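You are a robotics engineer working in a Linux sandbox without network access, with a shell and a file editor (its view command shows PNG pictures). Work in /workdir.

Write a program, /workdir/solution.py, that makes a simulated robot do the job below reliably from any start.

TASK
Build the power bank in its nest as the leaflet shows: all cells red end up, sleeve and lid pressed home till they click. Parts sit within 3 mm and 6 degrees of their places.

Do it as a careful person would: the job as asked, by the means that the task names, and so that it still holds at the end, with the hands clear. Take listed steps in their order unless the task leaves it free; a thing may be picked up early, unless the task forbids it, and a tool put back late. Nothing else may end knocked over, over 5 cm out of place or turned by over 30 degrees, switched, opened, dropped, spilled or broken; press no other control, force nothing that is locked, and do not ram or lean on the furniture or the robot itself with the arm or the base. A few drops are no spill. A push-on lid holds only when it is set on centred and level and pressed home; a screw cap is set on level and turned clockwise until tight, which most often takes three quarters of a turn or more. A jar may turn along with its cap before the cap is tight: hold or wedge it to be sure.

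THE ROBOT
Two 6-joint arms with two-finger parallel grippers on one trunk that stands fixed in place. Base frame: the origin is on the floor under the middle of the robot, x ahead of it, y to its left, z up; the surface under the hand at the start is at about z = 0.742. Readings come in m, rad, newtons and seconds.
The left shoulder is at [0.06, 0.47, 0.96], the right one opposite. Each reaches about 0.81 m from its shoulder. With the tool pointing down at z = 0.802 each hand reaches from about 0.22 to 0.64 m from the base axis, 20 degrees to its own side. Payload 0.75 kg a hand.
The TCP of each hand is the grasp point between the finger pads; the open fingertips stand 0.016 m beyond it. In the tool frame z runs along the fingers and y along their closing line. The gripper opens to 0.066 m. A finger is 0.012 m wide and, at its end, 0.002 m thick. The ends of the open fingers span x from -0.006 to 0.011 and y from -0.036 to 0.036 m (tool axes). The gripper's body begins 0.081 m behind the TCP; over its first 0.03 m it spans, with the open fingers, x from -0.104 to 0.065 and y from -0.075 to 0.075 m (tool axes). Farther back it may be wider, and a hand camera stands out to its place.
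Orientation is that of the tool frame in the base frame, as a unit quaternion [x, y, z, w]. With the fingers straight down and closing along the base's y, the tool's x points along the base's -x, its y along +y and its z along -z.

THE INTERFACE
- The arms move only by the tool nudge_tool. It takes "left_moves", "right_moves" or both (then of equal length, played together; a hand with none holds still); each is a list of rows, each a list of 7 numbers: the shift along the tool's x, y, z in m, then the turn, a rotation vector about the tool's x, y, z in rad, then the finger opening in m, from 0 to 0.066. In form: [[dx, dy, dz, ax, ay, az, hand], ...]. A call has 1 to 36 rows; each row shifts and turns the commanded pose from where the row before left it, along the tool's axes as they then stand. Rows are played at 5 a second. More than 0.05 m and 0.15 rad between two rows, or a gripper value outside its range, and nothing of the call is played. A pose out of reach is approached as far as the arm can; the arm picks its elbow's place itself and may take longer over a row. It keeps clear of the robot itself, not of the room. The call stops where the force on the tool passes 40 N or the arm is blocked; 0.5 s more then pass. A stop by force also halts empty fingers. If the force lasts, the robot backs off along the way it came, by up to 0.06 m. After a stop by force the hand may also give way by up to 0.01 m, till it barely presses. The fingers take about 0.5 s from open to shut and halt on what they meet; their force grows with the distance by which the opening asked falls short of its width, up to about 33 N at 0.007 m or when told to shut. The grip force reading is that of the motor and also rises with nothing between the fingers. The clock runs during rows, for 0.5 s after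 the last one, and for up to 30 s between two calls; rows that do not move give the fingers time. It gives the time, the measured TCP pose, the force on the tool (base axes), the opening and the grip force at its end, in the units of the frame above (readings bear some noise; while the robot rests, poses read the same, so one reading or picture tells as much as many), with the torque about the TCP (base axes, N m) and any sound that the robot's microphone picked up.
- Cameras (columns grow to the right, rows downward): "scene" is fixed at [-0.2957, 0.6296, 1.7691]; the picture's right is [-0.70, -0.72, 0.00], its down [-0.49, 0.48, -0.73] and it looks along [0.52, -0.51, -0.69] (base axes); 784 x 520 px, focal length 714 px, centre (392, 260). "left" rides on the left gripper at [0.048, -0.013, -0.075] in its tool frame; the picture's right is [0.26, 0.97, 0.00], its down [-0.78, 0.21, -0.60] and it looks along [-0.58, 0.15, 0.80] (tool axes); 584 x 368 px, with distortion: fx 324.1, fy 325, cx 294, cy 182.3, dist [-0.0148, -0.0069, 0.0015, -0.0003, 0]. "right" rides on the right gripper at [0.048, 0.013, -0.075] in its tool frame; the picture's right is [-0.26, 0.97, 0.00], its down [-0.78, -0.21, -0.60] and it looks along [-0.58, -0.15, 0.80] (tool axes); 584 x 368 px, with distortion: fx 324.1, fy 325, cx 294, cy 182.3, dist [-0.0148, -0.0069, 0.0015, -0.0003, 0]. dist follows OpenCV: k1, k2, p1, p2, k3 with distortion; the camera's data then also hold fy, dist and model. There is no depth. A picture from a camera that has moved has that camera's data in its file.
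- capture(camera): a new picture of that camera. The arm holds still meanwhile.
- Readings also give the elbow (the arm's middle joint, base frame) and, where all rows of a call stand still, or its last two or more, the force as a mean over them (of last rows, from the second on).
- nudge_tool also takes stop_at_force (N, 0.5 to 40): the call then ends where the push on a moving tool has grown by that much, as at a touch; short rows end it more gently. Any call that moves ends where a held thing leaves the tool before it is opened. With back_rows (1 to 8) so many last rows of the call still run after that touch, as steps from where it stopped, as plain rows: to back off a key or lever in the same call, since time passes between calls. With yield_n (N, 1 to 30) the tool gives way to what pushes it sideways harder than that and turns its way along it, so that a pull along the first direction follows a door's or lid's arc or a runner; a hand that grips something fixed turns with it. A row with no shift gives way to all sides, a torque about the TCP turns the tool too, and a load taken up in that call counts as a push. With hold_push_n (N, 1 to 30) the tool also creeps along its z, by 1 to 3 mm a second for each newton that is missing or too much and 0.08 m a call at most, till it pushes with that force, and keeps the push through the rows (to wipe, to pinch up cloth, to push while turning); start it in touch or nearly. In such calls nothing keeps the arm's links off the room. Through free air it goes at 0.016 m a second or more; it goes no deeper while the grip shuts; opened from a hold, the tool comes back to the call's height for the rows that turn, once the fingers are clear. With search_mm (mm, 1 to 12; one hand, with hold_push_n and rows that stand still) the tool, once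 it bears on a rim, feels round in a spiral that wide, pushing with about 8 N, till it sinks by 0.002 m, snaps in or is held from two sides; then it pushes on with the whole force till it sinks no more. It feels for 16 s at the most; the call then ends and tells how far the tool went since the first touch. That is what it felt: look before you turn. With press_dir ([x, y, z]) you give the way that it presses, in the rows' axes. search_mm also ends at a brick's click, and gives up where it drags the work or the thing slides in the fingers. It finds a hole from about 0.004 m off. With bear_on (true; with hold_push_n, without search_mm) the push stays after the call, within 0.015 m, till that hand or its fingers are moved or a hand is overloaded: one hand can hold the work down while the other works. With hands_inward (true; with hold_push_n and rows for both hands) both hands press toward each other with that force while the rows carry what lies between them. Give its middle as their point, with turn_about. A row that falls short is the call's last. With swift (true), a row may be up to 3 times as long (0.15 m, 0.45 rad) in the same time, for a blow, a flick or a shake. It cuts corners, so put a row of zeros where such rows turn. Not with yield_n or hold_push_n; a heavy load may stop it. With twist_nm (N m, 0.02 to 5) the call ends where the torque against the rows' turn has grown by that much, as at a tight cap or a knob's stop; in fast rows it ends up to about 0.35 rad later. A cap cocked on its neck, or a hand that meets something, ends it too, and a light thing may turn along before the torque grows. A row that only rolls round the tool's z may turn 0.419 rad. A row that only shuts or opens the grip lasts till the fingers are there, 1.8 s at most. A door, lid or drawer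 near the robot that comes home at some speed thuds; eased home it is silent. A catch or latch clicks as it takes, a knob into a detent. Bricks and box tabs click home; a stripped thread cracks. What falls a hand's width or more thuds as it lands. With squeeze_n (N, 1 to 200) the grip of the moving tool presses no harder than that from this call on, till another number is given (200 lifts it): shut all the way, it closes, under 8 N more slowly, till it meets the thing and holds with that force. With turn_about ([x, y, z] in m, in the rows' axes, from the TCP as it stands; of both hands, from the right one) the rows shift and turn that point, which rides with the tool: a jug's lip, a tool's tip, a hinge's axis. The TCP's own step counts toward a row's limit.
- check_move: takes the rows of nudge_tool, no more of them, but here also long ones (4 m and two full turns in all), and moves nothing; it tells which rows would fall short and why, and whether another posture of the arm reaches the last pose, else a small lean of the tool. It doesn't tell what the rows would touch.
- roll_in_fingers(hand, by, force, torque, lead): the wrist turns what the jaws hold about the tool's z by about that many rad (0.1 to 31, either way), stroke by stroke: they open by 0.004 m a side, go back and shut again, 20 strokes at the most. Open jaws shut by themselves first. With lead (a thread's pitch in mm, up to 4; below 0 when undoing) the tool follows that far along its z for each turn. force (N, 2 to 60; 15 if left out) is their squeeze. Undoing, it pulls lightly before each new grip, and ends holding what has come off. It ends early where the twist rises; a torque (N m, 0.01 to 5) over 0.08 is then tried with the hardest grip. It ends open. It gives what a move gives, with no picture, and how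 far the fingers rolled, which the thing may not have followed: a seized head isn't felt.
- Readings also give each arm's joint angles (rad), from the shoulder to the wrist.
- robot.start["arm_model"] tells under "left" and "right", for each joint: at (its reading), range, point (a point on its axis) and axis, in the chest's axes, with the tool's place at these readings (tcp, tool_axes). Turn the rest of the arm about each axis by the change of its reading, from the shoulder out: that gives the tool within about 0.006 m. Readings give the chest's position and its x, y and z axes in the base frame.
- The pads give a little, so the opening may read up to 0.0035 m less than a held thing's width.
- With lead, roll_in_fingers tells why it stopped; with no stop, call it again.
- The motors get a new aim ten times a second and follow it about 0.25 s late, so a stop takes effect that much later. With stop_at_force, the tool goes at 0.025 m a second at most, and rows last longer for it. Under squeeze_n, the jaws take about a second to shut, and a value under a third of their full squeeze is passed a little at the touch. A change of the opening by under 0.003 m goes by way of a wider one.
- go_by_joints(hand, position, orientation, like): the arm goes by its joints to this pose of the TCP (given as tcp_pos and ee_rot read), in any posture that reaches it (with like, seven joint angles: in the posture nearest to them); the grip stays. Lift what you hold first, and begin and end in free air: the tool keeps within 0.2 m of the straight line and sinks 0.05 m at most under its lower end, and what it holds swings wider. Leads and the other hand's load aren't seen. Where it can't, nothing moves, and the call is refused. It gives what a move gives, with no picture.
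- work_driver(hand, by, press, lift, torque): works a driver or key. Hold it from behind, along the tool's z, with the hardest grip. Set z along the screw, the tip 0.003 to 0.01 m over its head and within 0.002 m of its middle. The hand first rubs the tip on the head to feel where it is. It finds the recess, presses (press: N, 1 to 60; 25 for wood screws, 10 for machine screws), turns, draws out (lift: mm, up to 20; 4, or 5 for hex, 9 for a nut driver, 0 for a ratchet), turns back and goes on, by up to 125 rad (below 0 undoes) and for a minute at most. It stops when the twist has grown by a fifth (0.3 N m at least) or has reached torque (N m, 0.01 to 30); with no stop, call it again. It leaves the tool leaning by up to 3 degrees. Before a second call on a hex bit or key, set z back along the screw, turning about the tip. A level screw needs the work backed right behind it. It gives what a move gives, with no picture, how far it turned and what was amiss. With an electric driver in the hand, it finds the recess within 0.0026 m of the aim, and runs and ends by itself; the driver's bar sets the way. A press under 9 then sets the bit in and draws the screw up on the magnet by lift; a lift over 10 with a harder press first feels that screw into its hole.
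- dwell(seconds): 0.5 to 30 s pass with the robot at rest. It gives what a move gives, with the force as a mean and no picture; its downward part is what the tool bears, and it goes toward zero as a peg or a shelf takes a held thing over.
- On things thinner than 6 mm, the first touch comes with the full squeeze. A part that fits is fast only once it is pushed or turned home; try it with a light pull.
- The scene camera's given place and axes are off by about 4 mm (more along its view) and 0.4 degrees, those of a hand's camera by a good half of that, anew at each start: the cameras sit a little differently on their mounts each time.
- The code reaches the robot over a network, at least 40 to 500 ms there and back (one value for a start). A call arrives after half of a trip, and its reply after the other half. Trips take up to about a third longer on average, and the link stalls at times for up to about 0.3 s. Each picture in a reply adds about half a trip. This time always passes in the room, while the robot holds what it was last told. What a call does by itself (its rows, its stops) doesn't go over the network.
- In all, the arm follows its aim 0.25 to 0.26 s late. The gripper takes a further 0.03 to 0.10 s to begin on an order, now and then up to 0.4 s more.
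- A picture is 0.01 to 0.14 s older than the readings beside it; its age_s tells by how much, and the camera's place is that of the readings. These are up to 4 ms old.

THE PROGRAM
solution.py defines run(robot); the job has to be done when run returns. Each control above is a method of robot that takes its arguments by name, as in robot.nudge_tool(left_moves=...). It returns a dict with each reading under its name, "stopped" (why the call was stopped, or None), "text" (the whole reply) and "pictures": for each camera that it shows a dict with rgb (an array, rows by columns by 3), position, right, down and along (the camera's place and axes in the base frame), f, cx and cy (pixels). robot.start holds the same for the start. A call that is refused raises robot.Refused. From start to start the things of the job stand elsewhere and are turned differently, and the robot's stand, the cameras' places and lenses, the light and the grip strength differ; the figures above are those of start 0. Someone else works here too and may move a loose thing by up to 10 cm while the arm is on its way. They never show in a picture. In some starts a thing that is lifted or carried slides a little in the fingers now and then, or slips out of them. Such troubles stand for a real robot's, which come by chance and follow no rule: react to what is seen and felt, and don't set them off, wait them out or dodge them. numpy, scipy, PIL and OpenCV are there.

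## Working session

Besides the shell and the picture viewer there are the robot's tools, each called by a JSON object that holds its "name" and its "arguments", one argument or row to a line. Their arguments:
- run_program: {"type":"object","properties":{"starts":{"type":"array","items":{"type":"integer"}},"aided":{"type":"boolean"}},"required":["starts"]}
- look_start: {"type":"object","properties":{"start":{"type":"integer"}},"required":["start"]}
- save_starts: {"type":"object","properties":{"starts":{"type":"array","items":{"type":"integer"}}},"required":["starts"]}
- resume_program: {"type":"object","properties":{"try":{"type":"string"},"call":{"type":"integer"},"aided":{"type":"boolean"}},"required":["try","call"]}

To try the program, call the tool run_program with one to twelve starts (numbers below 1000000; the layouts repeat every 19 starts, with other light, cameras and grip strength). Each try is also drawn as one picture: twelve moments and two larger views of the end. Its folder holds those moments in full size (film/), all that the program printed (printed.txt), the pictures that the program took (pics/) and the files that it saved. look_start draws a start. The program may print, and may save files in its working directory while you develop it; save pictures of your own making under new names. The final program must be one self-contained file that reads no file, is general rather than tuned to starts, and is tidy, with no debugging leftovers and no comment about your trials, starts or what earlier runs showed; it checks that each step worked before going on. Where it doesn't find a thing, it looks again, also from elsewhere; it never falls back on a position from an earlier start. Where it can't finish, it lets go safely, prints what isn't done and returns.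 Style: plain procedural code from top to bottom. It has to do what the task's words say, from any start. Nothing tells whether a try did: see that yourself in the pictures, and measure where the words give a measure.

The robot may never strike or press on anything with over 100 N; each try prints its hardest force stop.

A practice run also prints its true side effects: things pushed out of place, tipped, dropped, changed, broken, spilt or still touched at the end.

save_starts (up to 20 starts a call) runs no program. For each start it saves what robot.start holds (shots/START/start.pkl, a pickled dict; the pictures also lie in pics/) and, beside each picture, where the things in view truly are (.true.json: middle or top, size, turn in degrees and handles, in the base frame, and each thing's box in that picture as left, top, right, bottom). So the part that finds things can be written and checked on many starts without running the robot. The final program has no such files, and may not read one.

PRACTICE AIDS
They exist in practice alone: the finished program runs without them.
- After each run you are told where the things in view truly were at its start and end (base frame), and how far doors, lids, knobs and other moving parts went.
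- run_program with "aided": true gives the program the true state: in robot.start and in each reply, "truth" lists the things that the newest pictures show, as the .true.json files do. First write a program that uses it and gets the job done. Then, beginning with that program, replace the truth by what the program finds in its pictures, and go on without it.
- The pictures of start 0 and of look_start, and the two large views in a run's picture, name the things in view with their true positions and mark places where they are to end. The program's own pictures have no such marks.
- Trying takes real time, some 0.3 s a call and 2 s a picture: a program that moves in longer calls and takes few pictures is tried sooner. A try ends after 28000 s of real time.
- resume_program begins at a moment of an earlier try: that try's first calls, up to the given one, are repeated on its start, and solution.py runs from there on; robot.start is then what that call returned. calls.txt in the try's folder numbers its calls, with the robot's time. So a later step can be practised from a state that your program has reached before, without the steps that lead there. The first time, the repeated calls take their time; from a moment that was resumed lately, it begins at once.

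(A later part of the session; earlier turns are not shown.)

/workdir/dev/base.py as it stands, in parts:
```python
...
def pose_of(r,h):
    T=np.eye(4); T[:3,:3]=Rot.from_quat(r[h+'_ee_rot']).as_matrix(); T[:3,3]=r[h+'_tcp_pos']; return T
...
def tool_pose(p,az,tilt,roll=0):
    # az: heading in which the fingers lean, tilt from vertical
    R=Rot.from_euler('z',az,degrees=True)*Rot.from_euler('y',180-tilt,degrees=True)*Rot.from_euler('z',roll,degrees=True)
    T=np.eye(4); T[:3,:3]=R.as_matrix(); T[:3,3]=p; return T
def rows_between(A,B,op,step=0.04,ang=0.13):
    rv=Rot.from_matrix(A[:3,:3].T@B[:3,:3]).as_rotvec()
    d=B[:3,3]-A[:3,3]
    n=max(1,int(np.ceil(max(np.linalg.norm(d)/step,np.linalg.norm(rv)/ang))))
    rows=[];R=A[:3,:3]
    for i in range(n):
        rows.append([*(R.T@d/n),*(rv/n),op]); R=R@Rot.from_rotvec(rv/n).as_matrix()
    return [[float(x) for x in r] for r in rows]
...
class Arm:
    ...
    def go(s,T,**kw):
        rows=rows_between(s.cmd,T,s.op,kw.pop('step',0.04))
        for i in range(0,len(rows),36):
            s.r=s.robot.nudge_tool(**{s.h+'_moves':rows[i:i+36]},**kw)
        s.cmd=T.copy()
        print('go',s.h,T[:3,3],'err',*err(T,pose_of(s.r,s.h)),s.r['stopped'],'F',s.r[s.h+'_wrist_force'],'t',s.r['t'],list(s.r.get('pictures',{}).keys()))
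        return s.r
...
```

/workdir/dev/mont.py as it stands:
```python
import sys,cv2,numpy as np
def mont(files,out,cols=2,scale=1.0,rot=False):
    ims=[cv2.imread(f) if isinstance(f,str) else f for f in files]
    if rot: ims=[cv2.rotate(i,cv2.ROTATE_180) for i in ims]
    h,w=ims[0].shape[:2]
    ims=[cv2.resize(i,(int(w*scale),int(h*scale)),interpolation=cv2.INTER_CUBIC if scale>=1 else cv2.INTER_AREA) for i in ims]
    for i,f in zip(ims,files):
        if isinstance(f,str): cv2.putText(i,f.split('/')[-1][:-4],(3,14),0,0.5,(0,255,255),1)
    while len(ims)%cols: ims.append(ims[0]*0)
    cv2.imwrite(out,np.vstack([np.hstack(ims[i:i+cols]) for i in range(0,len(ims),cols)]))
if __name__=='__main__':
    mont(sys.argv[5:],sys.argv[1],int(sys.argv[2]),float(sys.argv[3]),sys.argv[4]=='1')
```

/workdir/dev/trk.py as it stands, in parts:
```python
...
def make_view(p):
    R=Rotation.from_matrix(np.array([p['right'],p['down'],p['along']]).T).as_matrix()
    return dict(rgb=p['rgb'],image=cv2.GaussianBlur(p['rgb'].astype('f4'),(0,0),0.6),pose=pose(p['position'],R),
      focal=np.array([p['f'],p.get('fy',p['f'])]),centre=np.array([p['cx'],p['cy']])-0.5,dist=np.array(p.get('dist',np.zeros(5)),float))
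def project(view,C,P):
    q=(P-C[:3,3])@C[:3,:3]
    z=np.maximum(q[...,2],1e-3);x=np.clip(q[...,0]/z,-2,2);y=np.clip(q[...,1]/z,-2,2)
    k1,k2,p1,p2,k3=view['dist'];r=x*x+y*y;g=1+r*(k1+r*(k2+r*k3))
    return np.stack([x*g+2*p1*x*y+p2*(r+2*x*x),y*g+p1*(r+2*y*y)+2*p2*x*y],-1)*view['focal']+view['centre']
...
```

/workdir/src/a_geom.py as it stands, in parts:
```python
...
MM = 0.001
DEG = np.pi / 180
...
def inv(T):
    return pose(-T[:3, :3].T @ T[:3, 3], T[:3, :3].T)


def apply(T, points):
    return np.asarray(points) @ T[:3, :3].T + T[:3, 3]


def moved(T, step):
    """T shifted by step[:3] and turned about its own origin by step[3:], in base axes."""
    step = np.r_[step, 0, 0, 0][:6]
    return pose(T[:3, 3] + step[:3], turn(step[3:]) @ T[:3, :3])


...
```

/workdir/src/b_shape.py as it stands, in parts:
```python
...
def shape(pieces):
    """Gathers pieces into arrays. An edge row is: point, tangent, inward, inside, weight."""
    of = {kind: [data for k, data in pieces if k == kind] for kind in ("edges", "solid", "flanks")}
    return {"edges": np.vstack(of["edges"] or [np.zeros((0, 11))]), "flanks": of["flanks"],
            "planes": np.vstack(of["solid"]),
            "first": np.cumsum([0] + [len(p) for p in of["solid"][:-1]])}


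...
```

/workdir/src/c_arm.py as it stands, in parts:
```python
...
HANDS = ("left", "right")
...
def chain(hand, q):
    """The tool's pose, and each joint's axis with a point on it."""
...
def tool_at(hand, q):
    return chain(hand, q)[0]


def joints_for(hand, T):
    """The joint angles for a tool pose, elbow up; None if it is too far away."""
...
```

```bash
cd /workdir; cp runs/005_start0/log.pkl dev/log5.pkl; cat > dev/an5.py <<'EOF'
import sys
sys.path.insert(0,'/workdir/dev')
from trk import *
exec(open('/workdir/src/c_arm.py').read())
from base import pose_of
from mont import mont
log,ctl=pickle.load(open('/workdir/dev/log5.pkl','rb'))
np.set_printoptions(precision=1,suppress=True,linewidth=200)
pq=None
for qc,r in ctl:
    q=np.delete(r['right_joint angles'],2);q2=joints_for('right',pose_of(r,'right'))
    print(r['t'],'dcmd',(qc-(pq if pq is not None else qc))*1000,'lag',(qc-q)*1000,'tcp',(np.array(r['right_tcp_pos'])-tool_at('right',qc)[:3,3])*1000,np.array(r['right_wrist_force']));pq=qc
mont([l[2]['rgb'][:,:,::-1] for l in log[:10] if l[1]!=0.02][:6],'/workdir/v/a.png',2,1.2,True)
EOF
python3 dev/an5.py
```

```text
110.5 dcmd [0. 0. 0. 0. 0. 0.] lag [ 3.  -0.4 -3.3  3.   4.6  8.1] tcp [ 1.3 -1.8 -0.7] [-1.  -2.   2.1]
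111.7 dcmd [ 3. -3.  3.  3.  3.  3.] lag [ 4.  -3.4 -0.3  6.  -3.4  4.1] tcp [ 1.3 -2.7 -1.6] [-5.6 -4.5  0.8]
113.0 dcmd [ 3. -3.  3.  3.  3.  3.] lag [ 6.  -6.4  2.7  6.  -1.4  7.1] tcp [ 2.5 -2.5 -1.9] [-0.1  0.5 -0.2]
114.2 dcmd [ 3. -3.  3.  3.  3.  3.] lag [ 3.  -9.4  5.7  5.   1.6  6.1] tcp [ 2.3 -0.9 -2.6] [ 4.4  5.5 -0.4]
115.3 dcmd [ 3. -3.  3.  3.  3.  3.] lag [  5.  -12.4   7.7   5.    2.6   8.1] tcp [ 3.3 -1.3 -4.1] [ 6.6  6.1 -0.8]
116.6 dcmd [ 3. -3.  3.  3.  3.  3.] lag [  6.  -15.4   8.7   3.    0.6   9.1] tcp [ 3.5 -1.2 -4.5] [ 8.4  7.3 -2.3]
117.9 dcmd [ 3. -3.  3.  3.  3.  3.] lag [  5.  -16.4  11.7   4.   -0.4   7.1] tcp [ 3.2 -0.5 -5.3] [ 8.1  6.3 -2.5]
119.1 dcmd [ 3. -3.  3.  3.  3.  3.] lag [  5.  -19.4  10.7   5.   -2.4   4.1] tcp [ 2.8 -1.5 -6.8] [ 6.6  5.6 -3.8]
120.3 dcmd [ 3. -3.  3.  3.  3.  3.] lag [  3.  -22.4  10.7   8.   -1.4   2.1] tcp [ 2.5 -1.  -8.1] [10.   9.8 -3.8]
121.6 dcmd [ 3. -3.  3.  3.  3.  3.] lag [  4.  -23.4  11.7   8.   -3.4   2.1] tcp [ 2.9 -1.2 -8.4] [10.5  9.7 -5.2]
122.8 dcmd [ 3. -3.  3.  3.  3.  3.] lag [  3.  -23.4   9.7   9.   -4.4   3.1] tcp [ 2.1 -1.9 -8.8] [ 6.8  6.6 -4.6]
124.1 dcmd [ 3. -3.  3.  3.  3.  3.] lag [  3.  -22.4   8.7  12.   -2.4   2.1] tcp [ 2.5 -1.9 -8.6] [10.1 10.8 -3.7]
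125.4 dcmd [-3.  3. -3. -3. -3. -3.] lag [  0.  -18.4   5.7   9.   -5.4  -1.9] tcp [-0.5 -1.3 -7.8] [ 2.6  3.  -4.6]
126.7 dcmd [-3.  3. -3. -3. -3. -3.] lag [ -1.  -15.4   2.7   6.  -10.4  -1.9] tcp [-2.6 -1.2 -7. ] [-2.1 -1.1 -2.1]
128.0 dcmd [-3.  3. -3. -3. -3. -3.] lag [ -4.  -12.4  -0.3   8.   -1.4  -4.9] tcp [-2.1 -0.5 -5.8] [ 2.4  2.1 -2.1]
129.3 dcmd [-3.  3. -3. -3. -3. -3.] lag [-2.  -9.4 -3.3  5.  -4.4 -5.9] tcp [-2.7 -1.3 -5.2] [-3.7 -3.6 -1.8]
130.6 dcmd [-3.  3. -3. -3. -3. -3.] lag [-3.  -4.4 -0.3  9.  -7.4 -8.9] tcp [-3.  -1.2 -3.2] [-5.7 -4.3 -1.7]
131.9 dcmd [-3.  3. -3. -3. -3. -3.] lag [ -5.   -1.4   1.7   8.  -10.4  -9.9] tcp [-2.9 -0.5 -1.1] [-7.1 -6.2  0.1]
133.1 dcmd [-3.  3. -3. -3. -3. -3.] lag [-4.  -0.4  0.7  7.  -4.4 -4.9] tcp [-2.2  0.2  0.3] [-1.6 -2.   0.4]
134.3 dcmd [-3.  3. -3. -3. -3. -3.] lag [-4.   2.6 -2.3  4.  -5.4 -3.9] tcp [-2.7 -0.7  0.4] [-9.  -6.8  1.7]
135.6 dcmd [-3.  3. -3. -3. -3. -3.] lag [-1.   0.6 -0.3  1.  -8.4 -1.9] tcp [-2.3 -0.7  0.5] [-9.6 -7.4  0.7]
136.8 dcmd [-3.  3. -3. -3. -3. -3.] lag [-4.   1.6 -1.3  5.  -8.4 -4.9] tcp [-3.2 -0.6  0.4] [-8.4 -7.3  2.9]
138.1 dcmd [-3.  3. -3. -3. -3. -3.] lag [ -2.    1.6  -1.3   2.  -11.4  -2.9] tcp [-2.8 -0.9  0.5] [-9.6 -7.9  0.8]
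139.4 dcmd [-3.  3. -3. -3. -3. -3.] lag [ -3.    2.6  -2.3   4.  -12.4  -1.9] tcp [-3.6 -0.9  0.5] [-7.8 -7.6  2.4]
140.6 dcmd [ 3. -3.  3.  3.  3.  3.] lag [ 0.  -0.4  2.7  7.  -2.4  1.1] tcp [ 0.5 -0.8  0.1] [1.1 0.5 1.6]
141.8 dcmd [ 3. -3.  3.  3.  3.  3.] lag [  3.   -3.4   5.7   8.  -10.4   2.1] tcp [ 1.  -2.  -0.7] [-3. -2.  0.]
143.0 dcmd [ 3. -3.  3.  3.  3.  3.] lag [ 2.  -6.4  8.7 13.  -7.4 -1.9] tcp [ 1.9 -1.3 -1.5] [3.3 2.  0.1]
144.2 dcmd [ 3. -3.  3.  3.  3.  3.] lag [ 2.  -9.4  9.7 11.  -4.4 -5.9] tcp [ 2.1 -1.  -2.3] [ 3.1  3.4 -0.8]
145.4 dcmd [ 3. -3.  3.  3.  3.  3.] lag [  3.  -12.4  12.7  10.   -4.4  -2.9] tcp [ 3.2 -0.6 -2.8] [ 4.5  3.8 -1.4]
146.6 dcmd [ 3. -3.  3.  3.  3.  3.] lag [  2.  -15.4  13.7  10.   -3.4  -2.9] tcp [ 3.3 -0.4 -3.9] [ 6.6  7.  -1.6]
147.9 dcmd [ 3. -3.  3.  3.  3.  3.] lag [  4.  -18.4  13.7  11.   -3.4  -1.9] tcp [ 3.5 -0.7 -5.1] [ 6.8  6.1 -3.3]
149.1 dcmd [ 3. -3.  3.  3.  3.  3.] lag [  1.  -21.4  10.7  10.   -0.4  -3.9] tcp [ 2.1 -0.7 -7.3] [10.   8.8 -3.6]
150.2 dcmd [ 3. -3.  3.  3.  3.  3.] lag [  4.  -22.4   8.7   7.    2.6  -0.9] tcp [ 2.4 -1.7 -8.5] [ 9.9  9.2 -5.3]
151.5 dcmd [ 3. -3.  3.  3.  3.  3.] lag [  4.  -22.4   6.7   8.    1.6   0.1] tcp [ 2.2 -1.6 -9.2] [ 7.8  7.2 -5.3]
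152.8 dcmd [ 3. -3.  3.  3.  3.  3.] lag [  3.  -19.4   5.7   9.    1.6  -1.9] tcp [ 2.2 -1.9 -8.4] [11.3  9.7 -5.2]
154.0 dcmd [ 3. -3.  3.  3.  3.  3.] lag [  5.  -22.4   8.7  10.    0.6  -0.9] tcp [ 2.7 -2.1 -9. ] [ 9.9  8.7 -4.9]
157.1 dcmd [0. 0. 0. 0. 0. 0.] lag [  5.  -21.4   7.7   9.   -1.4  -0.9] tcp [ 2.2 -2.3 -8.7] [ 7.7  8.  -4.2]
160.1 dcmd [0. 0. 0. 0. 0. 0.] lag [  5.  -19.4   5.7   9.   -1.4  -0.9] tcp [ 2.  -2.5 -8.6] [ 6.6  6.7 -3.9]
163.1 dcmd [0. 0. 0. 0. 0. 0.] lag [  5.  -19.4   5.7   9.   -1.4  -0.9] tcp [ 1.7 -2.5 -8.2] [ 7.5  5.7 -3.4]
164.5 dcmd [-10.4  31.1  12.  -26.  -29.  -24.4] lag [-0.4  4.7  3.7  0.1 -2.4  4.7] tcp [0.6 0.9 3.8] [-0.1 -1.7  3.1]
166.4 dcmd [0. 0. 0. 0. 0. 0.] lag [-0.4  4.7  3.7  3.1 -2.4  2.7] tcp [0.8 0.4 3.3] [ 0.  -1.4  4.2]
168.0 dcmd [ 13.8   2.3 -32.6   1.4  19.5 -17. ] lag [ 2.4  4.  -2.9 10.5 -3.9 -5.3] tcp [ 0.6 -2.6  1.1] [-7.9 -9.1  2.2]
169.4 dcmd [-14.9 -16.  -20.8 -18.8 -17.5 -23.3] lag [ -5.5 -12.   -9.7   5.7  -3.5  -7.6] tcp [-5.2 -2.4 -8.8] [-1.9 -2.  -3.5]
171.0 dcmd [ 9.9 15.3 -1.8 20.3 10.5 16.4] lag [ 3.4  3.3 -2.4  9.9  2.  -2.2] tcp [ 1.2 -2.4  0.6] [-3.1 -3.7  1.9]
172.2 dcmd [-19.2 -13.3  10.2  11.  -14.3  13.5] lag [ -3.9 -10.    5.7  13.9  -7.3  -4.7] tcp [-1.2 -0.4 -3.7] [ 3.5  2.7 -0.5]
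174.2 dcmd [0. 0. 0. 0. 0. 0.] lag [-3.9 -9.   5.7 13.9 -7.3 -4.7] tcp [-1.1 -0.3 -3.6] [ 1.   1.9 -0.4]
175.8 dcmd [ -6.6  25.8 -20.6 -13.1  20.4   1.1] lag [-1.5  4.8 -3.8  3.8 -0.9  0.4] tcp [-2.2 -0.6  0.9] [-9.8 -7.7  0.5]
176.9 dcmd [ 17.4  -8.5   6.6 -13.3  -2.7  -2.9] lag [ 4.9 -4.7  5.7 -2.6 -3.6  0.4] tcp [ 1.5 -0.9 -0.7] [3.6 3.4 1.3]
178.6 dcmd [-2.8 23.3 12.4 -1.9  8.9 23.4] lag [ 2.1  7.6  6.2  4.6  3.3 -0.2] tcp [3.3 1.2 5.5] [1.7 1.2 2.7]
179.8 dcmd [-17.6 -22.7 -25.3  25.1 -21.  -25.8] lag [ -1.5 -17.1  -2.2   8.6  -8.7  -4.9] tcp [-3.  -3.1 -9.7] [-2.  -1.3 -2.9]
181.8 dcmd [0. 0. 0. 0. 0. 0.] lag [  0.5 -17.1  -0.2   6.6  -6.7  -4.9] tcp [-2.4 -2.5 -9.2] [ 0.1  0.1 -3.3]
183.4 dcmd [-12.  -18.8 -10.6  17.1  -6.1  19.1] lag [ -3.5 -24.9  -1.8  13.8  -7.8  -4.8] tcp [ -3.7  -2.7 -14.7] [ 2.1  3.  -5.9]
184.6 dcmd [ 23.5  29.8  34.3  -7.6  22.9 -27.1] lag [ 5.1  2.9 14.5  3.2 -3.9 -3.9] tcp [4.5 1.  5.7] [0.1 1.1 3.8]
186.2 dcmd [-25.2  19.4  -6.6 -22.5 -19.3 -20. ] lag [  0.9   1.3   6.9   0.7 -15.2  -3.8] tcp [-1.3 -0.1  2. ] [-6.3 -6.3  2.1]
187.4 dcmd [  3.1 -27.5   2.4  16.7 -15.3  32.5] lag [  2.1 -24.2   9.4  14.3  -7.5  -5.3] tcp [  0.6  -2.8 -10.8] [ 8.8  7.2 -4.7]
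189.5 dcmd [0. 0. 0. 0. 0. 0.] lag [  2.1 -24.2   9.4  14.3  -7.5  -5.3] tcp [  0.6  -2.7 -10.3] [ 7.3  6.5 -4.3]
191.2 dcmd [ -7.1 -12.  -22.8   6.8   8.6  -6.5] lag [ -3.1 -24.2  -5.5   9.1  -1.9  -3.8] tcp [ -4.2  -3.2 -14.5] [ 0.5  1.1 -6.3]
192.4 dcmd [ -3.6  17.   -5.7 -29.6 -14.5  -5.7] lag [ 0.4 -5.2 -4.2 -3.5 -9.3  4.4] tcp [-3.3 -1.7 -4.1] [-4.9 -5.2 -0.3]
194.1 dcmd [-19.3 -12.   -3.9  14.4  25.1   6.8] lag [ -1.9 -17.2  -3.1   5.9  -0.2   3.3] tcp [ -2.4  -1.5 -10. ] [-0.4  0.2 -4.4]
195.4 dcmd [31.1 -9.5 -9.7 -4.5  5.5 -0.8] lag [  3.1 -26.8   0.2   3.4  -5.8   2.5] tcp [ -1.6  -3.2 -14.2] [ 5.1  4.4 -5.8]
197.5 dcmd [0. 0. 0. 0. 0. 0.] lag [  3.1 -24.8   0.2   3.4  -3.8   3.5] tcp [ -1.2  -2.7 -12.7] [ 5.8  5.  -4.7]
199.1 dcmd [-22.4   6.9  35.6  -4.9   4.2  12.1] lag [ -3.3 -16.9  14.8   5.5  -4.5   1.6] tcp [ 0.5  2.2 -4.2] [ 6.5  6.9 -2.4]
200.4 dcmd [  0.2  -5.1 -18.3  20.1   6.2   6.4] lag [ -3.1 -22.   -3.5  11.6  -0.3  -0. ] tcp [ -2.9  -2.5 -12.6] [-0.6 -0.1 -6.6]
202.0 dcmd [ 29.8  23.5  25.5 -31.9 -31.6 -22.9] lag [ 3.7  1.5 12.9  3.7 -5.9 -3.9] tcp [3.5 1.1 4.6] [1.3 1.2 4.6]
203.3 dcmd [ 15.6  14.    5.3  -8.3  23.8 -11.3] lag [ 3.4  1.5 13.3 -4.6  0.9  3.8] tcp [4.1 2.3 5.2] [1.  0.5 3.4]
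205.3 dcmd [0. 0. 0. 0. 0. 0.] lag [ 3.4  1.5 11.3 -4.6  0.9  3.8] tcp [3.5 1.8 4.2] [0.4 0.4 3.2]
206.9 dcmd [  7.3  -5.8  24.1 -10.2  -5.9  25.4] lag [ 3.7 -5.4 11.3  1.2 -3.   3.2] tcp [3.4 0.2 0.8] [5.4 2.8 2.1]
208.1 dcmd [ -3.3  10.5  -2.8  21.6  10.7 -25.6] lag [ 0.4  3.1  6.5  8.8 -3.3 -1.4] tcp [2.  0.1 3.4] [-3.1 -2.6  2.8]
209.7 dcmd [-11.4 -19.2  -5.3 -17.5  -5.3  16. ] lag [ -4.1 -14.    1.3   3.3  -6.6  -3.4] tcp [-3.2 -1.  -7.2] [-1.8 -0.8 -4.2]
```

View /workdir/v/a.png

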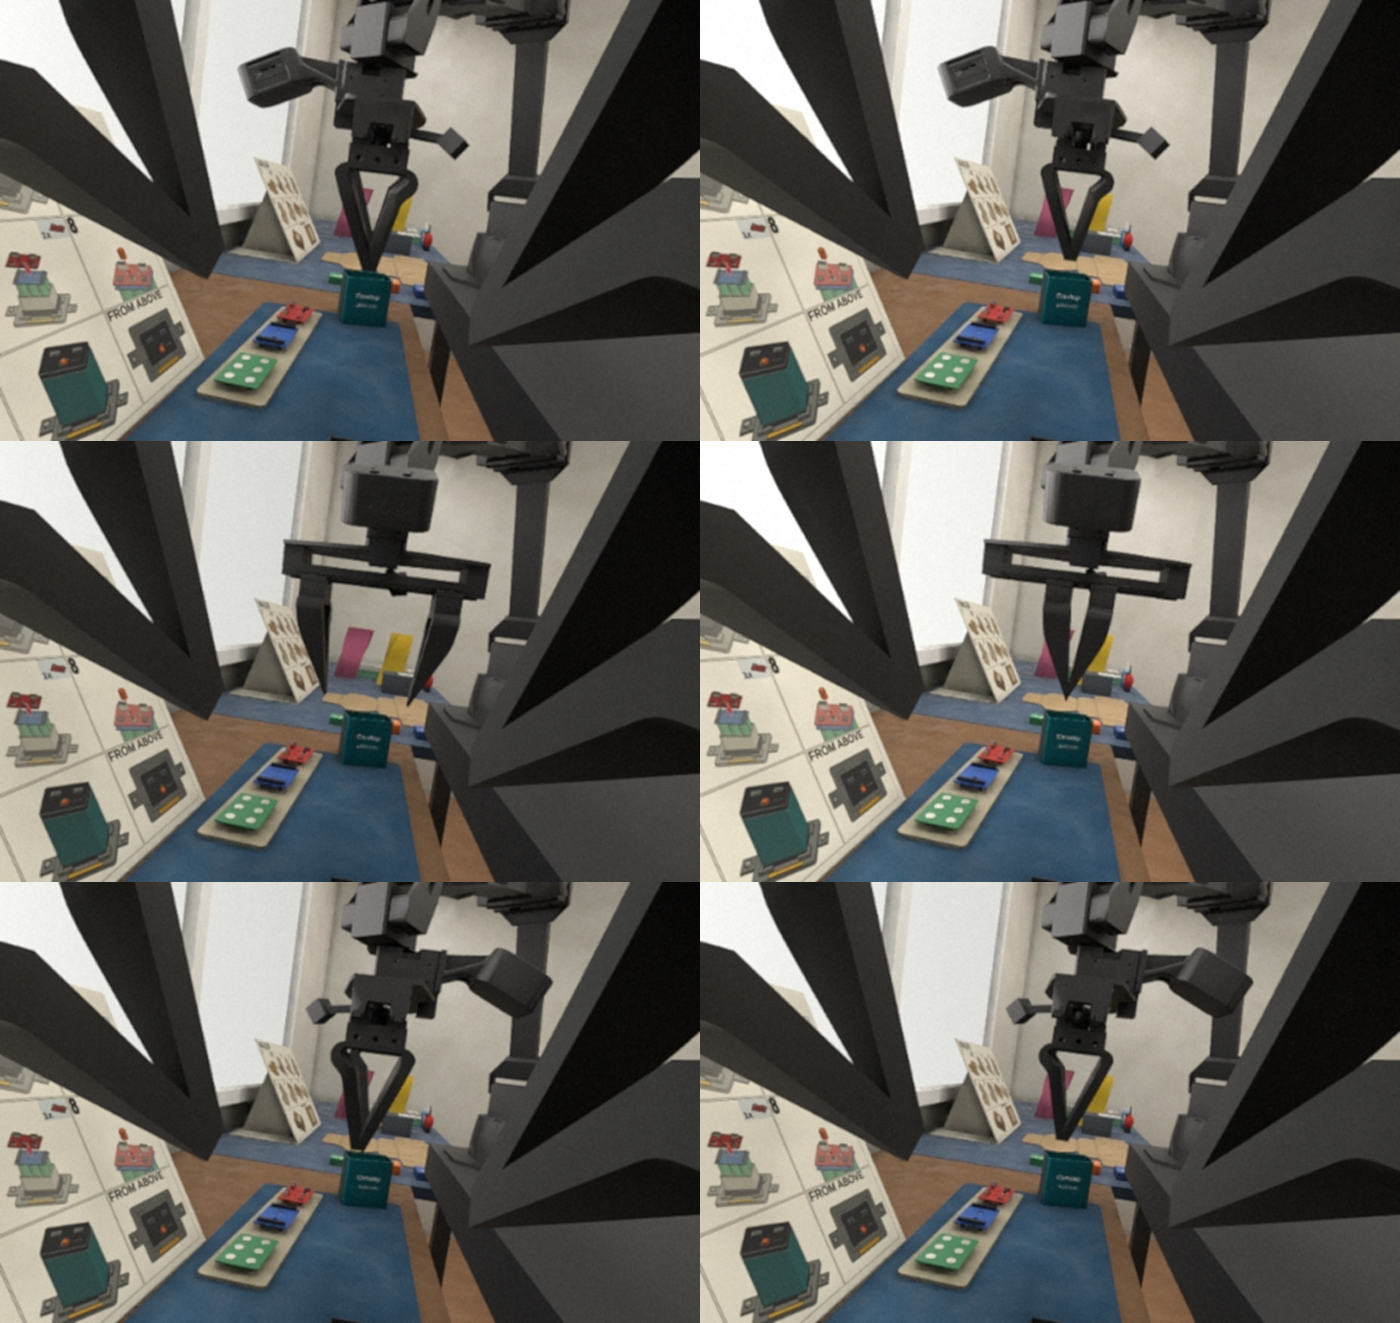

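```bash
cd /workdir; cat > dev/e4.py <<'EOF'
def strip(r): return {k:v for k,v in r.items() if k not in('pictures','text','truth')}
def run(robot):
    A={h:Arm(robot,h) for h in ('left','right')}
    L,R=A['left'],A['right']
    ctl=[]
    L.go(tool_pose([0.30,0.25,1.0],0,0))
    T0=tool_pose([0.39,-0.08,0.90],90,25)
    R.go(T0)
    q=joints_for('right',T0)
    Z=[0,0,0,0,0,0,0.066]
    def rec(tag,r): ctl.append((tag,joints_for('right',R.cmd),strip(r)))
    for i in range(14): rec('z1',robot.nudge_tool(right_moves=[Z]))
    for i in range(8): rec('z10',robot.nudge_tool(right_moves=[Z]*10))
    for i in range(6): rec('other',robot.nudge_tool(left_moves=[Z]*3))
    for i in range(6): rec('dwell',robot.dwell(seconds=0.5))
    for i in range(8):
        r=robot.go_by_joints(hand='right',position=list(T0[:3,3]),orientation=list(Rot.from_matrix(T0[:3,:3]).as_quat()));rec('joints',r)
    print(r['text'])
    for i in range(4): rec('z1',robot.nudge_tool(right_moves=[Z]))
    for i in range(16):
        T=moved(R.cmd,[0,0,-0.002]);rows=rows_between(R.cmd,T,0.066);R.cmd=T
        rec('down',robot.nudge_tool(right_moves=rows))
    for i in range(12):
        T=moved(R.cmd,[0,0,-0.002]);rows=rows_between(R.cmd,T,0.066);R.cmd=T
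        r=robot.nudge_tool(right_moves=rows,stop_at_force=20);rec('downF',r)
    for i in range(8):
        T=moved(R.cmd,[0,0,0.002]);rows=rows_between(R.cmd,T,0.066);R.cmd=T
        r=robot.nudge_tool(right_moves=rows,squeeze_n=15);rec('upS',r)
    pickle.dump(ctl,open('log.pkl','wb'))
EOF
cat src/a_geom.py src/c_arm.py dev/base.py dev/e4.py > solution.py
```

```text
(no output)
```

{"name": "run_program", "arguments": {
  "starts": [0,19,38]
}}

```text
start 0: the program ran to its end; ended at 126 s after 84 calls; force stops 0; side effects: none; picture: runs/006_start0/film.png
truly, at the start (base frame, m): bottom cap middle [0.288, -0.068, 0.749], turned 90.0 degrees; green contact board middle [0.411, -0.188, 0.756], turned -93.0 degrees; cell cage middle [0.322, 0.296, 0.782], turned 54.0 degrees; cell middle [0.483, 0.282, 0.772], turned -49.0 degrees; cell middle [0.415, 0.305, 0.779], turned -50.0 degrees; cell middle [0.415, 0.265, 0.779], turned -10.0 degrees; cell middle [0.415, 0.225, 0.779], turned 30.0 degrees; cell middle [0.299, 0.186, 0.774], turned -163.0 degrees; cell middle [0.315, 0.067, 0.774], turned 27.0 degrees; blue contact board middle [0.405, -0.287, 0.759], turned -93.0 degrees; red control board middle [0.4, -0.387, 0.76], turned -93.0 degrees; power button middle [0.339, 0.019, 0.748], turned 69.0 degrees; sleeve middle [0.298, -0.441, 0.781], turned -167.0 degrees; port lid middle [0.239, 0.064, 0.749], turned -74.0 degrees; leaflet middle [0.57, -0.005, 0.873], turned -91.0 degrees; cell stand middle [0.415, 0.245, 0.753], turned -90.0 degrees
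truly, at the end (base frame, m): bottom cap middle [0.288, -0.068, 0.749], turned 90.0 degrees; green contact board middle [0.411, -0.188, 0.756], turned -93.0 degrees; cell cage middle [0.322, 0.296, 0.782], turned 54.0 degrees; cell middle [0.483, 0.282, 0.772], turned -49.0 degrees; cell middle [0.415, 0.305, 0.779], turned -50.0 degrees; cell middle [0.415, 0.265, 0.779], turned -10.0 degrees; cell middle [0.415, 0.225, 0.779], turned 30.0 degrees; cell middle [0.299, 0.186, 0.774], turned -163.0 degrees; cell middle [0.315, 0.067, 0.774], turned 27.0 degrees; blue contact board middle [0.405, -0.287, 0.759], turned -93.0 degrees; red control board middle [0.4, -0.387, 0.76], turned -93.0 degrees; power button middle [0.339, 0.019, 0.748], turned 69.0 degrees; sleeve middle [0.298, -0.441, 0.781], turned -167.0 degrees; port lid middle [0.239, 0.064, 0.749], turned -74.0 degrees; leaflet middle [0.57, -0.005, 0.873], turned -91.0 degrees; board rest middle [0.405, -0.287, 0.748], turned -93.0 degrees
go left [0.3  0.25 1.  ] err [-0.3 -2.5 -1.3] [0.3438 0.4584 0.2292] None F [6.1, -6.2, 2.5] t 1.8 []
go right [ 0.39 -0.08  0.9 ] err [-2.8 -3.5 -0.1] [-0.3292  0.2109 -0.2023] None F [-9.1, -7.9, 0.6] t 5.5 []
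t: 75.9
left_tcp_pos: [0.2974, 0.2497, 1.0004]
left_ee_rot: [-0.002, 1.0, -0.004, 0.002]
left_wrist_force: [0.9, -1.3, -0.2]
left_moment: [0.0, 0.03, 0.0]
left_opening: 0.066
left_finger_force: 0.1
left_joint angles: [0.747, -0.099, 0.0, 1.887, 0.003, 1.347, 0.747]
left_elbow: [0.082, 0.45, 1.264]
right_tcp_pos: [0.3884, -0.0816, 0.8942]
right_ee_rot: [0.692, -0.69, -0.154, -0.146]
right_wrist_force: [-1.4, -1.2, 2.0]
right_moment: [-0.04, -0.15, -0.02]
right_opening: 0.066
right_finger_force: 0.0
right_joint angles: [0.747, 0.433, 0.0, 1.59, 0.419, 0.871, -1.059]
right_elbow: [0.1919, -0.3481, 1.207]
chest position: [-0.0, -0.0, 0.9598]
chest axes: [[1.0, 0.0, 0.0], [0.0, 1.0, 0.0], [0.0, 0.0, 1.0]]

start 19: the program ran to its end; ended at 92 s after 84 calls; force stops 0; side effects: none; picture: runs/006_start19/film.png
truly, at the start (base frame, m): bottom cap middle [0.288, -0.068, 0.749], turned 90.0 degrees; green contact board middle [0.411, -0.188, 0.756], turned -93.0 degrees; cell cage middle [0.322, 0.296, 0.782], turned 54.0 degrees; cell middle [0.484, 0.282, 0.772], turned -49.0 degrees; cell middle [0.415, 0.305, 0.779], turned -50.0 degrees; cell middle [0.415, 0.265, 0.779], turned -10.0 degrees; cell middle [0.415, 0.225, 0.779], turned 30.0 degrees; cell middle [0.299, 0.186, 0.774], turned -163.0 degrees; cell middle [0.315, 0.066, 0.774], turned 27.0 degrees; blue contact board middle [0.405, -0.288, 0.759], turned -93.0 degrees; red control board middle [0.399, -0.387, 0.76], turned -93.0 degrees; sleeve middle [0.297, -0.441, 0.781], turned -167.0 degrees; port lid middle [0.239, 0.064, 0.749], turned -74.0 degrees; cell stand middle [0.415, 0.245, 0.753], turned -90.0 degrees; board rest middle [0.405, -0.288, 0.748], turned -93.0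 degrees; leaflet middle [0.57, -0.006, 0.873], turned -91.0 degrees
truly, at the end (base frame, m): bottom cap middle [0.288, -0.068, 0.749], turned 90.0 degrees; green contact board middle [0.411, -0.188, 0.756], turned -93.0 degrees; cell cage middle [0.322, 0.296, 0.782], turned 54.0 degrees; cell middle [0.484, 0.282, 0.772], turned -49.0 degrees; cell middle [0.415, 0.305, 0.779], turned -50.0 degrees; cell middle [0.415, 0.265, 0.779], turned -10.0 degrees; cell middle [0.415, 0.225, 0.779], turned 30.0 degrees; cell middle [0.299, 0.186, 0.774], turned -163.0 degrees; cell middle [0.315, 0.066, 0.774], turned 27.0 degrees; blue contact board middle [0.405, -0.288, 0.759], turned -93.0 degrees; red control board middle [0.399, -0.387, 0.76], turned -93.0 degrees; power button middle [0.339, 0.019, 0.748], turned 69.0 degrees; sleeve middle [0.297, -0.441, 0.781], turned -167.0 degrees; port lid middle [0.239, 0.064, 0.749], turned -74.0 degrees; leaflet middle [0.57, -0.006, 0.873], turned -91.0 degrees; board rest middle [0.405, -0.288, 0.748], turned -93.0 degrees
go left [0.3  0.25 1.  ] err [ 0.  -2.1 -0.8] [0.2292 0.2292 0.3438] None F [6.5, -6.2, 3.8] t 1.4 []
go right [ 0.39 -0.08  0.9 ] err [ 0.  -3.5 -0.4] [-0.6633 -0.0881 -0.3516] None F [-7.8, -7.5, 0.7] t 4.7 []
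t: 58.2
left_tcp_pos: [0.2989, 0.2496, 1.0008]
left_ee_rot: [-0.003, 1.0, -0.001, 0.0]
left_wrist_force: [1.1, -1.8, -0.1]
left_moment: [0.03, 0.0, -0.01]
left_opening: 0.0659
left_finger_force: 0.0
left_joint angles: [0.745, -0.093, 0.0, 1.878, 0.002, 1.356, 0.749]
left_elbow: [0.083, 0.449, 1.264]
right_tcp_pos: [0.3893, -0.0815, 0.8955]
right_ee_rot: [-0.691, 0.691, 0.152, 0.148]
right_wrist_force: [-0.5, 0.3, 2.1]
right_moment: [-0.01, -0.21, -0.04]
right_opening: 0.0659
right_finger_force: 0.0
right_joint angles: [0.745, 0.433, 0.0, 1.587, 0.415, 0.871, -1.056]
right_elbow: [0.1918, -0.348, 1.2069]
chest position: [-0.0, 0.0, 0.9599]
chest axes: [[1.0, 0.0, 0.0], [0.0, 1.0, 0.0], [0.0, 0.0, 1.0]]

start 38: the program ran to its end; ended at 86 s after 84 calls; force stops 0; side effects: none; picture: runs/006_start38/film.png
truly, at the start (base frame, m): bottom cap middle [0.288, -0.068, 0.749], turned 90.0 degrees; green contact board middle [0.411, -0.188, 0.756], turned -93.0 degrees; cell cage middle [0.322, 0.296, 0.782], turned 54.0 degrees; cell middle [0.483, 0.282, 0.772], turned -49.0 degrees; cell middle [0.415, 0.305, 0.779], turned -50.0 degrees; cell middle [0.415, 0.265, 0.779], turned -10.0 degrees; cell middle [0.415, 0.225, 0.779], turned 30.0 degrees; cell middle [0.299, 0.186, 0.774], turned -163.0 degrees; cell middle [0.315, 0.067, 0.774], turned 27.0 degrees; blue contact board middle [0.405, -0.287, 0.759], turned -93.0 degrees; red control board middle [0.4, -0.387, 0.76], turned -93.0 degrees; power button middle [0.339, 0.019, 0.748], turned 69.0 degrees; sleeve middle [0.298, -0.441, 0.781], turned -167.0 degrees; port lid middle [0.239, 0.064, 0.749], turned -74.0 degrees; board rest middle [0.405, -0.287, 0.748], turned -93.0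 degrees; cell stand middle [0.415, 0.245, 0.753], turned -90.0 degrees
truly, at the end (base frame, m): bottom cap middle [0.288, -0.068, 0.749], turned 90.0 degrees; green contact board middle [0.411, -0.188, 0.756], turned -93.0 degrees; cell cage middle [0.322, 0.296, 0.782], turned 54.0 degrees; cell middle [0.483, 0.282, 0.772], turned -49.0 degrees; cell middle [0.415, 0.305, 0.779], turned -50.0 degrees; cell middle [0.415, 0.265, 0.779], turned -10.0 degrees; cell middle [0.415, 0.225, 0.779], turned 30.0 degrees; cell middle [0.299, 0.186, 0.774], turned -163.0 degrees; cell middle [0.315, 0.067, 0.774], turned 27.0 degrees; blue contact board middle [0.405, -0.287, 0.759], turned -93.0 degrees; power button middle [0.339, 0.019, 0.748], turned 69.0 degrees; sleeve middle [0.298, -0.441, 0.781], turned -167.0 degrees; port lid middle [0.239, 0.064, 0.749], turned -74.0 degrees; leaflet middle [0.57, -0.005, 0.873], turned -91.0 degrees; board rest middle [0.405, -0.287, 0.748], turned -93.0 degrees; cell stand middle [0.415, 0.245, 0.753], turned -90.0 degrees
go left [0.3  0.25 1.  ] err [ 1.2 -2.  -1.6] [0.2292 0.3438 0.3438] None F [5.8, -7.3, 2.1] t 1.4 []
go right [ 0.39 -0.08  0.9 ] err [-2.5 -1.7 -0.2] [-0.5049  0.1582  0.0351] None F [-9.2, -7.5, 0.4] t 4.7 []
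t: 55.4
left_tcp_pos: [0.3003, 0.2496, 0.9995]
left_ee_rot: [-0.004, 1.0, 0.0, -0.001]
left_wrist_force: [0.9, -1.8, -0.8]
left_moment: [0.01, 0.02, 0.03]
left_opening: 0.0659
left_finger_force: 0.0
left_joint angles: [0.742, -0.086, 0.0, 1.874, 0.002, 1.356, 0.747]
left_elbow: [0.085, 0.4471, 1.2639]
right_tcp_pos: [0.3894, -0.0814, 0.8955]
right_ee_rot: [-0.691, 0.692, 0.152, 0.147]
right_wrist_force: [-2.9, -1.2, 1.7]
right_moment: [0.15, -0.14, -0.09]
right_opening: 0.0659
right_finger_force: 0.0
right_joint angles: [0.747, 0.435, 0.0, 1.585, 0.412, 0.874, -1.051]
right_elbow: [0.1921, -0.3481, 1.2073]
chest position: [0.0001, 0.0001, 0.9599]
chest axes: [[1.0, 0.0, 0.0], [0.0, 1.0, 0.0], [0.0, 0.0, 1.0]]
```

```bash
cd /workdir; ls -l --time-style=full-iso runs/006_start*/log.pkl; cat > dev/an6.py <<'EOF'
import sys
sys.path.insert(0,'/workdir/dev')
from trk import *
exec(open('/workdir/src/c_arm.py').read())
from base import pose_of
ctl=pickle.load(open(sys.argv[1],'rb'))
np.set_printoptions(precision=1,suppress=True,linewidth=200,sign=' ')
for tag,qc,r in ctl:
    q=np.delete(r['right_joint angles'],2);T,ax,pt=chain('right',q)
    J=np.c_[np.cross(ax,T[:3,3]-pt),ax];tau=J@np.r_[r['right_wrist_force'],r['right_moment']]
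    print(tag,r['t'],*['%d'%round(x) for x in (qc-q)*1000],'|',*['%.1f'%x for x in (np.array(r['right_tcp_pos'])-tool_at('right',qc)[:3,3])*1000],'|',*['%.1f'%x for x in tau[:3]])
EOF
python3 dev/an6.py runs/006_start19/log.pkl
```

```text
-rw-r--r-- 1 agent agent 93621 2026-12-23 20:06:43.746075581 +0000 runs/006_start0/log.pkl
-rw-r--r-- 1 agent agent 93621 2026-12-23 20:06:26.237684982 +0000 runs/006_start19/log.pkl
-rw-r--r-- 1 agent agent 93621 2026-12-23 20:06:26.578085797 +0000 runs/006_start38/log.pkl
z1 5.5 2 4 -4 13 0 -12 | 0.2 -3.1 -0.4 | 0.5 0.4 3.4
z1 6.3 2 4 -4 13 0 -12 | 0.3 -3.0 -0.3 | 0.7 0.4 3.2
z1 7.1 2 4 -4 13 0 -12 | 0.5 -3.0 -0.1 | 1.1 0.5 3.3
z1 8.0 2 4 -2 13 0 -12 | 0.6 -2.9 0.0 | 0.5 -0.3 2.3
z1 8.8 2 3 -2 13 0 -12 | 0.7 -2.8 0.0 | 0.6 0.1 2.6
z1 9.6 2 3 -2 13 0 -12 | 0.8 -2.7 0.1 | 0.7 0.3 2.8
z1 10.5 2 3 -2 13 0 -12 | 0.9 -2.6 0.1 | 0.6 -0.2 2.0
z1 11.3 2 3 -2 13 0 -12 | 1.0 -2.5 0.2 | 0.4 -0.1 2.1
z1 12.1 2 3 -1 11 0 -12 | 1.0 -2.2 0.1 | 0.4 0.0 2.3
z1 13.0 2 3 -1 11 0 -12 | 1.0 -2.1 0.1 | 0.1 -0.1 1.7
z1 13.8 2 3 -1 11 0 -12 | 1.1 -2.0 0.1 | -0.0 0.4 1.9
z1 14.6 2 3 -1 11 0 -12 | 1.2 -2.0 0.2 | 0.7 0.0 1.7
z1 15.5 2 3 -1 11 0 -12 | 1.2 -1.9 0.2 | 0.9 0.4 2.1
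z1 16.3 2 1 1 11 0 -12 | 1.3 -1.8 0.2 | 0.1 -0.1 1.7
z10 18.9 2 1 1 11 0 -12 | 1.5 -1.8 0.2 | 0.0 -0.3 1.0
z10 21.6 2 1 1 11 2 -12 | 1.6 -1.7 0.1 | 0.3 -0.1 1.2
z10 24.2 2 1 3 11 2 -12 | 1.7 -1.6 0.1 | 0.1 -0.1 1.1
z10 26.8 2 -1 3 11 2 -12 | 1.8 -1.5 0.0 | 0.5 -0.5 0.4
z10 29.5 2 -1 3 11 2 -12 | 1.8 -1.4 0.0 | 0.1 -0.7 0.3
z10 32.1 2 -1 3 11 2 -12 | 1.8 -1.3 -0.1 | 0.4 -0.2 0.4
z10 34.7 2 -1 3 11 2 -12 | 1.9 -1.3 -0.2 | 0.2 -0.3 0.4
z10 37.4 2 -1 3 11 2 -12 | 1.9 -1.2 -0.1 | 0.4 -0.3 0.5
other 38.6 2 -1 3 11 2 -12 | 1.9 -1.2 -0.1 | 0.4 -0.3 0.4
other 39.8 2 -1 3 11 2 -10 | 1.9 -1.2 -0.2 | 0.3 -0.5 0.2
other 41.0 0 -1 3 11 2 -10 | 1.9 -1.2 -0.2 | 0.4 -0.3 0.3
other 42.3 0 -3 3 11 2 -10 | 1.9 -1.2 -0.3 | 0.1 -0.8 0.0
other 43.5 0 -3 3 11 2 -10 | 1.9 -1.1 -0.3 | 0.1 -0.7 -0.1
other 44.8 0 -3 3 11 2 -10 | 1.9 -1.1 -0.3 | -0.0 0.0 0.5
dwell 45.9 0 -3 3 11 2 -10 | 1.9 -1.1 -0.4 | 0.0 -0.5 0.2
dwell 47.0 0 -3 3 11 2 -10 | 1.9 -1.1 -0.4 | 0.4 -0.3 0.3
dwell 48.1 0 -3 3 11 2 -10 | 1.9 -1.1 -0.4 | -0.0 0.2 0.6
dwell 49.3 0 -3 3 11 2 -10 | 1.9 -1.1 -0.5 | 0.6 -0.6 0.0
dwell 50.4 0 -3 3 11 2 -10 | 1.9 -1.1 -0.5 | -0.4 0.2 0.4
dwell 51.5 0 -3 3 11 2 -10 | 1.9 -1.1 -0.5 | 0.1 -0.3 0.2
joints 52.3 0 -6 3 3 -2 2 | 0.1 -0.7 -3.0 | -0.1 -1.8 -1.5
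joints 53.2 2 -8 1 3 -2 2 | -0.1 -0.8 -3.3 | -0.0 -1.9 -1.5
joints 54.0 2 -8 1 3 -2 2 | -0.3 -1.2 -3.6 | 0.1 -1.3 -1.4
joints 54.9 2 -8 1 3 -2 2 | -0.4 -1.3 -3.8 | -0.1 -2.2 -1.9
joints 55.7 2 -8 1 3 -2 2 | -0.5 -1.4 -4.0 | 0.3 -1.9 -1.6
joints 56.5 2 -8 -1 3 -2 2 | -0.5 -1.4 -4.1 | 0.1 -1.5 -1.2
joints 57.4 2 -8 -1 3 -2 2 | -0.6 -1.4 -4.3 | 0.2 -1.7 -1.3
joints 58.2 2 -8 -1 3 -2 2 | -0.7 -1.5 -4.5 | 0.3 -1.2 -0.8
z1 59.0 2 -8 -1 3 -2 2 | -1.0 -1.5 -4.8 | -0.0 -1.5 -1.2
z1 59.9 2 -8 -1 3 -2 2 | -1.1 -1.6 -5.0 | 0.3 -1.5 -0.8
z1 60.7 2 -8 -2 3 -2 2 | -1.2 -1.6 -5.1 | 0.5 -1.4 -0.8
z1 61.5 2 -10 -2 3 -2 2 | -1.3 -1.7 -5.3 | 0.5 -1.2 -0.8
down 62.4 2 -7 0 3 -7 1 | -1.3 -1.9 -3.4 | -0.1 -2.0 -1.5
down 63.2 2 -6 1 3 -8 3 | -0.9 -1.5 -3.0 | -0.3 -2.0 -1.6
down 64.0 2 -7 3 3 -8 2 | -0.5 -1.3 -2.5 | -0.3 -2.2 -1.9
down 64.8 2 -9 4 4 -10 2 | -0.7 -1.5 -3.7 | 0.0 -1.9 -1.3
down 65.7 2 -8 3 4 -8 3 | -0.8 -1.0 -3.0 | -0.0 -2.5 -2.0
down 66.5 2 -8 2 4 -7 3 | -0.6 -1.6 -3.6 | 0.0 -1.8 -1.2
down 67.4 2 -9 4 3 -7 0 | -0.5 -1.4 -3.3 | 0.0 -2.5 -1.8
down 68.2 2 -6 4 3 -9 2 | -1.0 -1.4 -2.5 | 0.3 -1.9 -1.8
down 69.0 2 -8 4 3 -8 3 | -0.5 -1.1 -3.0 | 0.1 -1.8 -1.6
down 69.9 2 -8 6 3 -9 0 | -0.3 -1.1 -2.4 | -0.4 -2.1 -1.4
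down 70.7 2 -6 3 2 -7 0 | -0.6 -1.1 -2.7 | -0.3 -2.3 -2.0
down 71.5 2 -8 6 2 -7 1 | -0.3 -1.1 -3.1 | -0.2 -2.2 -1.4
down 72.4 2 -9 6 3 -10 0 | -0.3 -0.8 -2.7 | 0.5 -1.8 -1.0
down 73.2 2 -9 6 4 -10 1 | -0.4 -1.0 -2.8 | 0.1 -2.1 -1.2
down 74.0 2 -9 7 4 -10 0 | -0.1 -0.9 -2.6 | 0.1 -2.3 -1.7
down 74.8 2 -8 5 4 -10 0 | -0.5 -1.4 -3.3 | 0.3 -1.7 -0.9
downF 75.7 2 -8 5 4 -10 1 | -0.4 -1.3 -2.6 | 0.6 -1.9 -1.8
downF 76.5 2 -6 4 4 -10 0 | -0.8 -1.5 -2.4 | -0.1 -2.3 -1.8
downF 77.4 2 -6 3 4 -8 1 | -0.4 -1.3 -2.6 | -0.0 -2.2 -1.9
downF 78.2 2 -9 5 5 -8 -1 | -0.6 -1.2 -2.6 | -0.1 -2.1 -1.4
downF 79.0 2 -6 7 6 -11 -3 | -0.3 -1.3 -2.5 | -0.4 -2.4 -1.6
downF 79.9 2 -7 4 4 -8 -1 | -0.6 -1.3 -2.3 | 0.1 -2.5 -2.2
downF 80.7 2 -8 5 4 -10 0 | -0.6 -1.2 -2.5 | -0.3 -2.2 -1.8
downF 81.5 2 -7 7 4 -11 -3 | -0.4 -1.1 -1.9 | -0.3 -2.0 -1.3
downF 82.4 2 -8 9 4 -10 0 | -0.0 -0.6 -2.3 | -0.2 -2.6 -2.1
downF 83.2 2 -7 6 4 -10 -3 | -0.5 -1.1 -1.7 | 0.0 -2.4 -2.2
downF 84.0 2 -8 7 5 -10 -2 | -0.3 -1.2 -2.3 | -0.1 -2.1 -1.4
downF 84.9 2 -8 8 5 -12 -3 | -0.1 -0.9 -2.3 | -0.2 -2.3 -1.3
upS 85.7 2 -12 7 2 -5 1 | -0.2 -1.0 -4.6 | 0.1 -0.8 -0.3
upS 86.5 2 -17 5 -1 -3 3 | -0.5 -1.1 -6.7 | -0.4 -0.4 -0.4
upS 87.4 2 -20 4 -2 -1 5 | -1.0 -1.3 -8.7 | -0.3 0.1 -1.0
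upS 88.2 2 -23 2 -1 -3 3 | -2.0 -2.1 -11.2 | -1.0 0.8 -0.3
upS 89.1 2 -26 0 -1 -3 3 | -2.6 -2.8 -13.2 | -0.2 1.7 0.5
upS 89.9 2 -30 -1 -1 -3 4 | -3.5 -3.4 -15.3 | -0.8 1.8 0.6
upS 90.7 2 -33 -3 -1 -3 2 | -3.9 -4.0 -17.5 | -0.4 2.6 1.1
upS 91.5 2 -37 -5 0 -3 3 | -4.5 -4.5 -19.3 | -0.4 2.5 1.0
```

```bash
cd /workdir; cat >> dev/kin.py <<'EOF'
    pickle.dump((M,x),open(f'/workdir/dev/cal0_{h}.pkl','wb'))
EOF
python3 dev/kin.py >/dev/null; cat > dev/grip.py <<'EOF'
import sys
sys.path.insert(0,'/workdir/dev')
from trk import *
exec(open('/workdir/src/c_arm.py').read())
from mont import mont
log,ctl=pickle.load(open('/workdir/dev/log5.pkl','rb'))
CAL={h:pickle.load(open(f'/workdir/dev/cal0_{h}.pkl','rb')) for h in HANDS}
SC=np.repeat([MM,DEG],3)
def true(h,p):
    M,x=CAL[h];q=joints_for(h,make_view(p)['pose']@inv(M))
    T=moved(np.eye(4),x[24:30]*SC)@tool_at(h,q+x[:6]*DEG)
    return T,T@moved(M,x[12:18]*SC)
def rect(l,axis,val,r0,r1,res):
    v=make_view(l[2]);C=true('left',l[2])[1];T=true('right',l[3])[0]
    a=np.arange(*r0,res);z=np.arange(*r1,res);A,Z=np.meshgrid(a,z)
    P=np.dstack([A,A*0+val,Z] if axis=='y' else [A*0+val,A,Z])*MM
    u=project(v,C,apply(T,P)).astype('f4')
    im=cv2.remap((255*(v['rgb'][:,:,::-1]/255)**0.6).astype('u1'),u[...,0],u[...,1],cv2.INTER_CUBIC)
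    st=10 if res<0.25 else 20
    for x in range(-300,300,st):
        for y in range(-300,300,st): cv2.circle(im,(int((x-r0[0])/res),int((y-r1[0])/res)),2 if x*y==0 else 1,(0,255,255),-1)
    return im
if __name__=='__main__':
    print([(l[0],l[1],l[4]['right_opening']) for l in log])
    a=[rect(log[1],'y',12,(-45,45),(-90,30),0.2),rect(log[2],'y',2,(-45,45),(-90,30),0.2),rect(log[3],'x',0,(-65,65),(-90,30),0.2)]
    b=[rect(log[2],'y',0,(-130,80),(-200,30),0.38),rect(log[5],'x',0,(-100,100),(-200,30),0.38),rect(log[5],'x',0,(-47,47),(-91,30),0.2)]
    a=np.hstack(a);b=np.hstack([x[:600] for x in b]);w=min(a.shape[1],b.shape[1])
    cv2.imwrite('/workdir/v/a.png',np.vstack([a[:,:w],b[:,:w]]))
EOF
python3 dev/grip.py
```

```text
[(0, 0.066, 0.066), (0, 0.02, 0.0203), (0, 0.0, 0.0), (90, 0.066, 0.066), (90, 0.02, 0.02), (90, 0.0, 0.0), (180, 0.066, 0.0659), (180, 0.02, 0.0203), (180, 0.0, 0.0), (45, 0.066, 0.0659), (None, 0.055, 0.0549), (None, 0.045, 0.0449), (None, 0.03, 0.0299), (None, 0.012, 0.012), (None, 0.066, 0.066)]
```

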